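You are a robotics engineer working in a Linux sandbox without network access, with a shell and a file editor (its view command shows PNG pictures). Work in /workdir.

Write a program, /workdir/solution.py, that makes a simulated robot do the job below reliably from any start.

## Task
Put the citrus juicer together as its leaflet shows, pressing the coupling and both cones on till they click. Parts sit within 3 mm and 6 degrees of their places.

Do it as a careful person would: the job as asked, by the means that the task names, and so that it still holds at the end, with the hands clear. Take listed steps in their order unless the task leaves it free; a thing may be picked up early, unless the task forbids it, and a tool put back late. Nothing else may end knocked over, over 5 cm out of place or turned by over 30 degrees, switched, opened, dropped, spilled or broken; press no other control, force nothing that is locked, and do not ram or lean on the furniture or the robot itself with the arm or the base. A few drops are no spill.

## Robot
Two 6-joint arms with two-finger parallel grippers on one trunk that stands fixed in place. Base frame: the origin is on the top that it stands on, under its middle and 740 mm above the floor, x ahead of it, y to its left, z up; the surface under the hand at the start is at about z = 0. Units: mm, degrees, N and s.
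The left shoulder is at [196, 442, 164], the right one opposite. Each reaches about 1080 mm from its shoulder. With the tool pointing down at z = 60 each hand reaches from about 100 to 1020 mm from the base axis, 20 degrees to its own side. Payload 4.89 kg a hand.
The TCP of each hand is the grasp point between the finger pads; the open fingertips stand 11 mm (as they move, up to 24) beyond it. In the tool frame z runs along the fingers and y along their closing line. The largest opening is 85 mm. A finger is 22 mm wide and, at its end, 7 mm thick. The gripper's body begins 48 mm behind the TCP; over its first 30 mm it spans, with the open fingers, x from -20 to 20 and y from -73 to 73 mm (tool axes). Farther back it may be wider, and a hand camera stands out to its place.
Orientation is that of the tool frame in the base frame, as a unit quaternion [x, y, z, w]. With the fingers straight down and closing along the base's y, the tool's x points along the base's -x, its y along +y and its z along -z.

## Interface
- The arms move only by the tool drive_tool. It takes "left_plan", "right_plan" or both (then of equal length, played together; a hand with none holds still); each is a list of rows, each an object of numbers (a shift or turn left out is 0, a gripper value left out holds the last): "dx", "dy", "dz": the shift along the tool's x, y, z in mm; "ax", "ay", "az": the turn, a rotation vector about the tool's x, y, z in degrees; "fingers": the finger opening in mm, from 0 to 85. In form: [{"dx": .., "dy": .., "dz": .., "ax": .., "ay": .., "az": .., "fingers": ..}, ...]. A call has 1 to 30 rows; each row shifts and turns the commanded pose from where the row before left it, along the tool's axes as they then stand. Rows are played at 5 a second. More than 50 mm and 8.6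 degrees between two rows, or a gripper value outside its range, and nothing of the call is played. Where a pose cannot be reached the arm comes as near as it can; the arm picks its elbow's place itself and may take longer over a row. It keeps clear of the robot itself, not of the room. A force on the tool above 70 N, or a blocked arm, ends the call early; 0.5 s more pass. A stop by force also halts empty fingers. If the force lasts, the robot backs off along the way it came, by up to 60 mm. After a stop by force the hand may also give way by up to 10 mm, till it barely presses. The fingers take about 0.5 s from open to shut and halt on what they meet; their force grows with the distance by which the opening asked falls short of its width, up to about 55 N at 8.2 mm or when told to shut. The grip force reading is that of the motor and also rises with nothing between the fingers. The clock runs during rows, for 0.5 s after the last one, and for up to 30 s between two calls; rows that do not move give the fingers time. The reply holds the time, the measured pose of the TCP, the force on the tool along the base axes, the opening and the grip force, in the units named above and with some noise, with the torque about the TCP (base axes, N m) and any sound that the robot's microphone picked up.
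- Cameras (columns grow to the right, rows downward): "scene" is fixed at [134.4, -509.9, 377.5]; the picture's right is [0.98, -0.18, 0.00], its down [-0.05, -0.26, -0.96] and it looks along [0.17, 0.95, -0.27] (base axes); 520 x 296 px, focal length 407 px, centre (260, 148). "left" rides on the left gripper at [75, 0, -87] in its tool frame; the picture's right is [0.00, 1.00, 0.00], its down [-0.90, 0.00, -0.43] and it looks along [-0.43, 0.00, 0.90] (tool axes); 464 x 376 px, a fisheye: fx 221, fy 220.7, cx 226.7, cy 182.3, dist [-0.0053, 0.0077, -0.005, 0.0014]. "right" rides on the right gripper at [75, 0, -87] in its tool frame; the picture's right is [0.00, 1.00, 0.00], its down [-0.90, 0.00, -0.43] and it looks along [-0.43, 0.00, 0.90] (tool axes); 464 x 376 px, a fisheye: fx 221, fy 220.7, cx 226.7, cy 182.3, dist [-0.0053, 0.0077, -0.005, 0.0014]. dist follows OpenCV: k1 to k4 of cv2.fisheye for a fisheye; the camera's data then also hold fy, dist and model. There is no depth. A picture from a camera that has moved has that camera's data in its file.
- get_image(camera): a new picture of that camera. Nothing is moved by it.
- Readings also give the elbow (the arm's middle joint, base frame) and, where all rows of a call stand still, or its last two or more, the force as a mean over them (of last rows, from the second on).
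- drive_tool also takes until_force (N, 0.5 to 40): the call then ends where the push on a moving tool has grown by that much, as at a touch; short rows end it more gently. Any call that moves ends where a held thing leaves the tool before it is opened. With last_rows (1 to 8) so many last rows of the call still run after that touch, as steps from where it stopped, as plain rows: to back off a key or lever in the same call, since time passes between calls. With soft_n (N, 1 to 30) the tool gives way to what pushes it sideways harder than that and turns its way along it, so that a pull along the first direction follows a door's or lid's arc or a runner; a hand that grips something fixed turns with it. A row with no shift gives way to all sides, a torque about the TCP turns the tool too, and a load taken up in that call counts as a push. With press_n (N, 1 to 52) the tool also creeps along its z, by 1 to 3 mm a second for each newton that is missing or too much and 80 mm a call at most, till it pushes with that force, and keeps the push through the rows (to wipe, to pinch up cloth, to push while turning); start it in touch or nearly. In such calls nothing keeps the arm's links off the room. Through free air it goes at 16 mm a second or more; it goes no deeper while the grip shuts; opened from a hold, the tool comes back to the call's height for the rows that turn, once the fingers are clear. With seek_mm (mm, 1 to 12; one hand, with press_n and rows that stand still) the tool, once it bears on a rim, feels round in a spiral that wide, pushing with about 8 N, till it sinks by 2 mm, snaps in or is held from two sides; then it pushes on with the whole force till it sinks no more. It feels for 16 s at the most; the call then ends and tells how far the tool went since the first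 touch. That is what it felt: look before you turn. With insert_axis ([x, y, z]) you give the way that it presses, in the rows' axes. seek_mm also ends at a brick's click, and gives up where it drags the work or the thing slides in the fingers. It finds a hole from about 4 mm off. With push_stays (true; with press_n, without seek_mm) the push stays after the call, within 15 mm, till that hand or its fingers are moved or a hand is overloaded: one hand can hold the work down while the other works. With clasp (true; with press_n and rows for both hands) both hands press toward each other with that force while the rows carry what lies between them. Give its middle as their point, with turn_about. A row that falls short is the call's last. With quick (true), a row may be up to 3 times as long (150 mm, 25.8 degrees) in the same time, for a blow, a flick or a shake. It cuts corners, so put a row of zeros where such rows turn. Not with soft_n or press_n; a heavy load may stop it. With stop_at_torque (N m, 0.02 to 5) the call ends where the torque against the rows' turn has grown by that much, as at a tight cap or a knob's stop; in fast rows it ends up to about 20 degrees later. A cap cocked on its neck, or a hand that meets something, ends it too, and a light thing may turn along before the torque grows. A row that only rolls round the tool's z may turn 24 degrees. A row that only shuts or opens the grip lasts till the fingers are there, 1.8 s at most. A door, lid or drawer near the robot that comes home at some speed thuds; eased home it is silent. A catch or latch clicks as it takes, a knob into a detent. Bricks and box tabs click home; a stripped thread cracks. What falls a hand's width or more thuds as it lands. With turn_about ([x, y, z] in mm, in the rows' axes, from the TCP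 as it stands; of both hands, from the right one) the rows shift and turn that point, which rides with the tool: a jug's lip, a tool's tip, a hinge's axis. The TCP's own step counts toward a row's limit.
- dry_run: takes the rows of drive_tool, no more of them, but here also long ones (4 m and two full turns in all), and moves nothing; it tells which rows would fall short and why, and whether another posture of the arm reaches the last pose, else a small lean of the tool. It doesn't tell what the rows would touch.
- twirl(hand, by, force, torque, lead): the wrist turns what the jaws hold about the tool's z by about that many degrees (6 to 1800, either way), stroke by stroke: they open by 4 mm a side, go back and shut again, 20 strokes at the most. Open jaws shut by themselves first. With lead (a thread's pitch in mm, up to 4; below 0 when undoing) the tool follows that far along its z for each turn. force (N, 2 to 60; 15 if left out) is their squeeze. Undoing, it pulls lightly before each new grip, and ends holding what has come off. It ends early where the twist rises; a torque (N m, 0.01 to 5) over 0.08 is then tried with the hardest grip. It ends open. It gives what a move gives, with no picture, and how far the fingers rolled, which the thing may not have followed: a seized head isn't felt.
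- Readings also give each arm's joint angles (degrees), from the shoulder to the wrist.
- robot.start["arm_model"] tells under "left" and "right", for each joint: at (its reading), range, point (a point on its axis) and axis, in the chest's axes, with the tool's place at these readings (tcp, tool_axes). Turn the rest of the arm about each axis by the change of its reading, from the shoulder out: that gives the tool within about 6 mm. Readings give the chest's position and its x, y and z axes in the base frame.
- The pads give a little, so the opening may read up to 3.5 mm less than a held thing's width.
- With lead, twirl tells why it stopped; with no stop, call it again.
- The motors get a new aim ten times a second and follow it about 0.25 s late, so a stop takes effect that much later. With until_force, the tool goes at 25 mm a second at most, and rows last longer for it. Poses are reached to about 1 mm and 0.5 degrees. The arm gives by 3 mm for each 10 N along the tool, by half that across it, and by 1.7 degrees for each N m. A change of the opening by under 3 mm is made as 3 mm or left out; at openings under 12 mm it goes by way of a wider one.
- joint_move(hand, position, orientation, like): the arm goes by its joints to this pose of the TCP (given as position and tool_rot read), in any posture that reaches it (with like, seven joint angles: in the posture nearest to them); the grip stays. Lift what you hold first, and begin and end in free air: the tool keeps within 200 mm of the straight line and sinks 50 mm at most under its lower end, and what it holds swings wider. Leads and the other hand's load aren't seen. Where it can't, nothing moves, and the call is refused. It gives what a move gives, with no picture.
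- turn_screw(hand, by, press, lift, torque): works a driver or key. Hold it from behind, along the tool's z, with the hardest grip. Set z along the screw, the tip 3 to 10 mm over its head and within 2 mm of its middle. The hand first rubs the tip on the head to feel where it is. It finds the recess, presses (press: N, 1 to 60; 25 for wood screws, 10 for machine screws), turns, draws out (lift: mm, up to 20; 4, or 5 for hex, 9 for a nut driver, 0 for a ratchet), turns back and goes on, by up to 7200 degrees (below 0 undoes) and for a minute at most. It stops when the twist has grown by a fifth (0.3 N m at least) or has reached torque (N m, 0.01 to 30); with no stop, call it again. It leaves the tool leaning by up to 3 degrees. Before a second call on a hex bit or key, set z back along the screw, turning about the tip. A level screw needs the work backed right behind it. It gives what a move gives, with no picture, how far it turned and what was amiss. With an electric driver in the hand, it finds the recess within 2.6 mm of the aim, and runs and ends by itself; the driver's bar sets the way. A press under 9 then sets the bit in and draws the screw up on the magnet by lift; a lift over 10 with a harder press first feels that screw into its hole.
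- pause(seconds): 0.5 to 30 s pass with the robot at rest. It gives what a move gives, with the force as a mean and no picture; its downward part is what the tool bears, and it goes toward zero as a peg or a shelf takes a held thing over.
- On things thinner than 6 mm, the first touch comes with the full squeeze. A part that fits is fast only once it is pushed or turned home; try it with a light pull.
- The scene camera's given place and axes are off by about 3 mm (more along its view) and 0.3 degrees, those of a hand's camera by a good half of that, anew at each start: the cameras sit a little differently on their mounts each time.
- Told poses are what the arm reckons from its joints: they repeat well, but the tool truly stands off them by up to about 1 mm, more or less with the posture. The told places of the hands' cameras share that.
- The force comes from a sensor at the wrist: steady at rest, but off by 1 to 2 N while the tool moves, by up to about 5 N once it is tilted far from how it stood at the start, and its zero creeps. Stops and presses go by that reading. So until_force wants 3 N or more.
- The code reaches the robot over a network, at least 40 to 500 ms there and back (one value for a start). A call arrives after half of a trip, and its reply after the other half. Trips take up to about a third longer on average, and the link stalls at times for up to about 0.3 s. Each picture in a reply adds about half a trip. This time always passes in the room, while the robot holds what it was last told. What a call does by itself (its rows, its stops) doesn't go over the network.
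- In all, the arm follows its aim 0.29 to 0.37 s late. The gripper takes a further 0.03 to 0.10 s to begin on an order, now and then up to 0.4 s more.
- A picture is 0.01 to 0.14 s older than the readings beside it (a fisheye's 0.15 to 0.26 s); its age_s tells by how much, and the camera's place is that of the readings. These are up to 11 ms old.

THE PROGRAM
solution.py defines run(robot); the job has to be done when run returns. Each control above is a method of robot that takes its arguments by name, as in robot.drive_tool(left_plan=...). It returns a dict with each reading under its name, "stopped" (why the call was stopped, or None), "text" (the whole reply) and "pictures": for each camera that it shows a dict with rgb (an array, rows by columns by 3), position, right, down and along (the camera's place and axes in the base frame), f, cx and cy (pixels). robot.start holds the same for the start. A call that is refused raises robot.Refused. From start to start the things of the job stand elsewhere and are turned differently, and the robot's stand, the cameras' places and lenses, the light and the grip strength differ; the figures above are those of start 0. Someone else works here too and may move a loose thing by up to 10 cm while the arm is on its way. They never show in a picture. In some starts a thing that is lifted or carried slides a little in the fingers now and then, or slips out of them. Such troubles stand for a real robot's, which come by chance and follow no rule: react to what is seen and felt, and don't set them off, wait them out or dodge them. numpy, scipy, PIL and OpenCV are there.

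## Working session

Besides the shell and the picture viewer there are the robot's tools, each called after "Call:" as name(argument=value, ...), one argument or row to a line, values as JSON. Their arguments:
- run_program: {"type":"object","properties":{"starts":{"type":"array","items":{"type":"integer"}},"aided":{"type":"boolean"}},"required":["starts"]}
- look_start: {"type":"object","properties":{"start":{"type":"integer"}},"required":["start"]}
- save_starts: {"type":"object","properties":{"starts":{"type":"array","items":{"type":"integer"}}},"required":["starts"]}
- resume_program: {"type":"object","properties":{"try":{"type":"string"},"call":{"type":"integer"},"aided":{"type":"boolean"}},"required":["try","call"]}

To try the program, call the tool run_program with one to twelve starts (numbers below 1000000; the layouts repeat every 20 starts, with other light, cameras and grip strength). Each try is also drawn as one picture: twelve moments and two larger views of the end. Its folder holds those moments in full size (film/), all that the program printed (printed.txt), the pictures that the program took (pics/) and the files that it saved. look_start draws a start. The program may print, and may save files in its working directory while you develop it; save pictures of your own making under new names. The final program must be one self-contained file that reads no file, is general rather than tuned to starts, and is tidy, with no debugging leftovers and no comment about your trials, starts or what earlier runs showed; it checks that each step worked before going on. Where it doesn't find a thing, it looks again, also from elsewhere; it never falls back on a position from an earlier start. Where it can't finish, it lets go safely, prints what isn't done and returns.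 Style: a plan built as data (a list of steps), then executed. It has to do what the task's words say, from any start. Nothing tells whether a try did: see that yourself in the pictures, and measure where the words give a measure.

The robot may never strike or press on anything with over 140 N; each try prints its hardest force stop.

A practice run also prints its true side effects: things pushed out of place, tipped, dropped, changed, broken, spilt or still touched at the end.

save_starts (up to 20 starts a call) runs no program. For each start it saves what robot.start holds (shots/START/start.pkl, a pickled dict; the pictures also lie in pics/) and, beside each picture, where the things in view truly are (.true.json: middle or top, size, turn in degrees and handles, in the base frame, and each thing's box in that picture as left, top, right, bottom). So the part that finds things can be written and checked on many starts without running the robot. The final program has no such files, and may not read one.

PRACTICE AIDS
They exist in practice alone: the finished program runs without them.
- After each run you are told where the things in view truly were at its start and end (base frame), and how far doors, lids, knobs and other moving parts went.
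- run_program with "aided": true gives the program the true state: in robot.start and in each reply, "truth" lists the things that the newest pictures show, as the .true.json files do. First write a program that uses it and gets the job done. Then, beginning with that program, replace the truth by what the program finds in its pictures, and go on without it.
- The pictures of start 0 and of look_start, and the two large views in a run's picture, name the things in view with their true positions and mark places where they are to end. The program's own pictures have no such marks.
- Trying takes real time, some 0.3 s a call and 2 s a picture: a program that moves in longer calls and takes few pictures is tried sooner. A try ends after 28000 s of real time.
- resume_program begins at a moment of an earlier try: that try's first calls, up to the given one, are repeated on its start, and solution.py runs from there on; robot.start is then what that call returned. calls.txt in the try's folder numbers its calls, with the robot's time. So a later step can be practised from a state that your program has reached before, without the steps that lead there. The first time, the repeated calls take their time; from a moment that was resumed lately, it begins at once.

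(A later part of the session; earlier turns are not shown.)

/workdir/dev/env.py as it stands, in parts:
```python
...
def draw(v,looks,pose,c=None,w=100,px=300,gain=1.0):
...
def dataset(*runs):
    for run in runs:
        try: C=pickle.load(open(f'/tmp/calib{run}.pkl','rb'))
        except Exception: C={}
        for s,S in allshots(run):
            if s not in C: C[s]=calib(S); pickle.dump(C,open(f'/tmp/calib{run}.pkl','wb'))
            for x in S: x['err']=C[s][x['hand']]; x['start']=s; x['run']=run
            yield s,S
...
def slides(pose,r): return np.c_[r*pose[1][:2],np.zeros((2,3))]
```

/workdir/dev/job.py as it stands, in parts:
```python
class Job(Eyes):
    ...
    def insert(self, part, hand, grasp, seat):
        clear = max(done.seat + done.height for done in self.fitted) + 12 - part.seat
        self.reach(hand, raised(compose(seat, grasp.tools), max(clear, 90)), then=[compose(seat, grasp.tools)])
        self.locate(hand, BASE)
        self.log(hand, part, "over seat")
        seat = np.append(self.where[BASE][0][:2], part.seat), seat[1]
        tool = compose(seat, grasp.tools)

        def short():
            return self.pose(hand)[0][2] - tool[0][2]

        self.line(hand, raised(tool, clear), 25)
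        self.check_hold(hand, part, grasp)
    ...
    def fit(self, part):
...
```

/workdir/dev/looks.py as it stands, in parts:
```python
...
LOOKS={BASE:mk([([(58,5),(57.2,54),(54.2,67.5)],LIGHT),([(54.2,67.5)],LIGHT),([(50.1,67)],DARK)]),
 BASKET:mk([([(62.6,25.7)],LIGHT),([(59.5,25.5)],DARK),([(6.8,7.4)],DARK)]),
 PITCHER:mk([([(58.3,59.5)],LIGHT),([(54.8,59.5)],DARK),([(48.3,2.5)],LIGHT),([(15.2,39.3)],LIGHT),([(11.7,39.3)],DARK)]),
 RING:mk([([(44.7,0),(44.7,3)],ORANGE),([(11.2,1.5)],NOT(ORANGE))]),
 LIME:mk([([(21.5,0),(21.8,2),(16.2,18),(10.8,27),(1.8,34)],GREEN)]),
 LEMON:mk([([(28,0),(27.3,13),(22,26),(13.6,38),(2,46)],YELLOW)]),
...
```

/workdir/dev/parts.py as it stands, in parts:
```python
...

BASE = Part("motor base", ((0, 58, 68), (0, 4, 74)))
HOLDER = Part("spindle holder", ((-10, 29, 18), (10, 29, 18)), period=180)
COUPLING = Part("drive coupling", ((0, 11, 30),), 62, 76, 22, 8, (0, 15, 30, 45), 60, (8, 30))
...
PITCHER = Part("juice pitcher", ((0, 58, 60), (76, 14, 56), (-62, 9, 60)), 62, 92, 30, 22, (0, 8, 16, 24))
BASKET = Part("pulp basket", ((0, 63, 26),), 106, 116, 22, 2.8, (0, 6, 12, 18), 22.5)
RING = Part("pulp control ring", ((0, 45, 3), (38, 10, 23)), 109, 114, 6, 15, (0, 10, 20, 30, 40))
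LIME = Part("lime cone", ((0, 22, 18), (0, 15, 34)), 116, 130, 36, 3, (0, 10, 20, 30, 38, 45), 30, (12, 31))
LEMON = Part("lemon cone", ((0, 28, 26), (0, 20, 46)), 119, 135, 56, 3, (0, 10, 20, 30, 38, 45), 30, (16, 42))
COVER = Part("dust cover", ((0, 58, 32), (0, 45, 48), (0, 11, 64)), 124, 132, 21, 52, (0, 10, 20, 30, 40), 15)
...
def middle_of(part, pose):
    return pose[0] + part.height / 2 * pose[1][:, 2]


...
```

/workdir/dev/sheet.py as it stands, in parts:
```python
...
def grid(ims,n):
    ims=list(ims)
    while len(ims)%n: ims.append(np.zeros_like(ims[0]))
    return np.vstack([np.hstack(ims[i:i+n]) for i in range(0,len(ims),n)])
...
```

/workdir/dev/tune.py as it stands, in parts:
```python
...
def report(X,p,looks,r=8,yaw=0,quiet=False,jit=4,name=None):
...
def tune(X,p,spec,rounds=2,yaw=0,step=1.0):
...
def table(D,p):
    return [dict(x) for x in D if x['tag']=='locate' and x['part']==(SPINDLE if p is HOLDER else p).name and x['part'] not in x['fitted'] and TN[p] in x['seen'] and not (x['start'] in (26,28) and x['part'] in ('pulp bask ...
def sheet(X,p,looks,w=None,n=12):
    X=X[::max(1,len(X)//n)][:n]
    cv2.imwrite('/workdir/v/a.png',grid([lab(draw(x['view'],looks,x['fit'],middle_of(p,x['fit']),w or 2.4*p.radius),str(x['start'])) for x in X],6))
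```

```bash
cd /workdir && cat > /tmp/t9.py <<'EOF'
exec(open('/workdir/dev/tune.py').read()); exec(open('/workdir/dev/looks.py').read())
D=[x for s,S in dataset(20,21) for x in S]; rng=np.random.default_rng(1)
for p in (BASE,HOLDER,COUPLING,PITCHER,BASKET,RING,LIME,LEMON,COVER):
    X=table(D,p) if p is not BASE else [dict(x) for x in D if x['tag']=='locate' and x['part']=='motor base' and len(x['fitted'])<=3]
    R=report(X,p,LOOKS[p],quiet=True,yaw=10 if p in(HOLDER,COUPLING) else 0)
    F=[]
    for x in X:
        for k in range(2):
            a=rng.uniform(0,6.28); g=(x['true'][0]+rng.uniform(20,90)*np.array([np.cos(a),np.sin(a),0]),x['true'][1])
            F.append(fit([x['view']],LOOKS[p],g,slides(g,8))[1])
    Y=[dict(x) for x in D if x['tag']=='locate' and x['part']==p.name and p.name in x['fitted'] and p is not BASE]
    print(p.name,'true',np.percentile(R[:,3],[0,10,50]).round(2),'false',np.percentile(F,[50,90,100]).round(2))
    if Y: report(Y,p,LOOKS[p],name='   on stack')
    Y=[dict(x) for x in D if x['tag']=='over seat' and x['fitted'][-1]==p.name and p in (PITCHER,BASKET,RING,LIME,LEMON)]
    if Y: report(Y,p,LOOKS[p],name='   under load (unmasked)')
EOF
python3 /tmp/t9.py
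```

```text
motor base true [-0.01  0.56  0.65] false [0.05 0.09 0.2 ]
spindle holder true [0.65 0.66 0.74] false [0.05 0.15 0.27]
drive coupling true [0.   0.33 0.71] false [0.12 0.28 0.47]
   on stack        10 mean [ 0.9  -0.07  0.    0.73] std [2.23 0.65 0.   0.09] max 7.3 0.0 min score 0.48
juice pitcher true [0.45 0.46 0.49] false [0.03 0.06 0.08]
   on stack        9 mean [-0.02 -0.41  0.    0.23] std [0.62 1.15 0.   0.06] max 2.5 0.0 min score 0.18
   under load (unmasked) 9 mean [ 2.44 -1.08  0.    0.09] std [4.1  2.21 0.   0.02] max 11.7 0.0 min score 0.06
pulp basket true [0.61 0.61 0.67] false [0.05 0.07 0.13]
   on stack        9 mean [ 0.2  -0.33  0.    0.55] std [0.42 0.44 0.   0.05] max 1.2 0.0 min score 0.45
   under load (unmasked) 9 mean [ 0.66 -0.09  0.    0.41] std [0.48 0.39 0.   0.02] max 1.4 0.0 min score 0.36
pulp control ring true [0.82 0.86 0.89] false [0.1  0.16 0.2 ]
   on stack        8 mean [ 0.12 -0.76  0.    0.86] std [0.34 0.42 0.   0.02] max 1.4 0.0 min score 0.84
   under load (unmasked) 9 mean [ 0.06 -0.06  0.    0.72] std [0.59 0.51 0.   0.05] max 1.5 0.0 min score 0.67
lime cone true [0.79 0.8  0.82] false [0.08 0.15 0.18]
   on stack        8 mean [ 0.25 -0.44  0.    0.76] std [0.55 0.61 0.   0.02] max 1.7 0.0 min score 0.74
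   under load (unmasked) 8 mean [ 0.21 -0.29  0.    0.5 ] std [0.6  0.34 0.   0.1 ] max 1.1 0.0 min score 0.40
lemon cone true [0.77 0.81 0.84] false [0.1  0.24 0.37]
   on stack        8 mean [ 0.12 -0.47  0.    0.63] std [1.15 1.97 0.   0.07] max 4.4 0.0 min score 0.54
   under load (unmasked) 8 mean [-0.77 -0.55  0.    0.66] std [1.44 0.56 0.   0.09] max 4.3 0.0 min score 0.48
dust cover true [0.42 0.51 0.64] false [0.05 0.11 0.25]
   on stack        8 mean [ 3.94 -0.49  0.    0.34] std [3.22 3.02 0.   0.06] max 7.0 0.0 min score 0.27
```

```bash
cd /workdir && cat > /tmp/t10.py <<'EOF'
exec(open('/workdir/dev/tune.py').read()); exec(open('/workdir/dev/looks.py').read())
D=[x for s,S in dataset(20,21) for x in S]
def stack(p): return [dict(x) for x in D if x['tag']=='locate' and x['part']==p.name and p.name in x['fitted'] and x['start']!=29]
ims=[]
for p,alts in ((LEMON,[[(LOOKS[LEMON][0][0],t)] for t in ((0,.7,-.7),(-.2,.8,-.6))]),
               (COVER,[[(LOOKS[COVER][0][0],t),LOOKS[COVER][1]] for t in ((-.7,.7,0),(-.5,.8,-.3))]+[[(LOOKS[COVER][0][0],(-.5,.8,-.3))]]),
               (PITCHER,[LOOKS[PITCHER],LOOKS[PITCHER][:2],LOOKS[PITCHER][:2]+LOOKS[PITCHER][3:]]),(COUPLING,[LOOKS[COUPLING]])):
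    X=table(D,p); Y=stack(p)
    for L in alts:
        report(X,p,L); report(Y,p,L,name='   stack')
    ims+=[lab(draw(x['view'],L,x['fit'],middle_of(p,x['fit']),150,230),str(x['start'])) for x in (Y*2)[:8]]
cv2.imwrite('/workdir/v/a.png',grid(ims,8))
EOF
python3 /tmp/t10.py
```

```text
lemon cone         14 mean [-0.67 -0.02  0.    0.83] std [0.46 0.58 0.   0.02] max 1.5 0.0 min score 0.77
   stack           7 mean [-0.2  -0.14  0.    0.75] std [1.05 1.07 0.   0.04] max 2.5 0.0 min score 0.71
lemon cone         14 mean [-0.68 -0.02  0.    0.82] std [0.44 0.57 0.   0.02] max 1.5 0.0 min score 0.76
   stack           7 mean [-0.41 -0.23  0.    0.8 ] std [0.84 0.96 0.   0.02] max 2.4 0.0 min score 0.77
dust cover         15 mean [-0.37 -0.01  0.    0.63] std [0.71 0.64 0.   0.09] max 2.0 0.0 min score 0.41
   stack           7 mean [ 3.75 -1.3   0.    0.33] std [3.38 3.13 0.   0.03] max 7.1 0.0 min score 0.29
dust cover         15 mean [-0.38 -0.01  0.    0.63] std [0.71 0.66 0.   0.09] max 2.0 0.0 min score 0.42
   stack           7 mean [ 3.73 -0.38  0.    0.33] std [3.36 3.18 0.   0.03] max 7.1 0.0 min score 0.28
dust cover         15 mean [-0.17 -0.04  0.    0.74] std [0.79 0.48 0.   0.03] max 2.0 0.0 min score 0.69
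   stack           7 mean [-0.42  0.    0.    0.76] std [0.33 0.56 0.   0.01] max 1.1 0.0 min score 0.74
juice pitcher      16 mean [0.2  0.39 0.   0.5 ] std [0.48 0.57 0.   0.03] max 1.4 0.0 min score 0.45
   stack           8 mean [ 0.04 -0.7   0.    0.21] std [0.67 0.83 0.   0.02] max 2.5 0.0 min score 0.18
juice pitcher      16 mean [0.28 0.44 0.   0.46] std [0.53 0.55 0.   0.05] max 1.4 0.0 min score 0.38
   stack           8 mean [0.17 0.79 0.   0.26] std [0.87 1.16 0.   0.03] max 3.8 0.0 min score 0.21
juice pitcher      16 mean [0.19 0.33 0.   0.49] std [0.54 0.51 0.   0.04] max 1.2 0.0 min score 0.43
   stack           8 mean [ 0.21 -0.17  0.    0.2 ] std [0.66 0.98 0.   0.03] max 1.9 0.0 min score 0.15
drive coupling     74 mean [-0.98 -0.64  0.    0.58] std [3.52 3.46 0.   0.2 ] max 18.7 0.0 min score 0.00
   stack           9 mean [ 1.09 -0.11  0.    0.73] std [2.27 0.68 0.   0.09] max 7.3 0.0 min score 0.48
```

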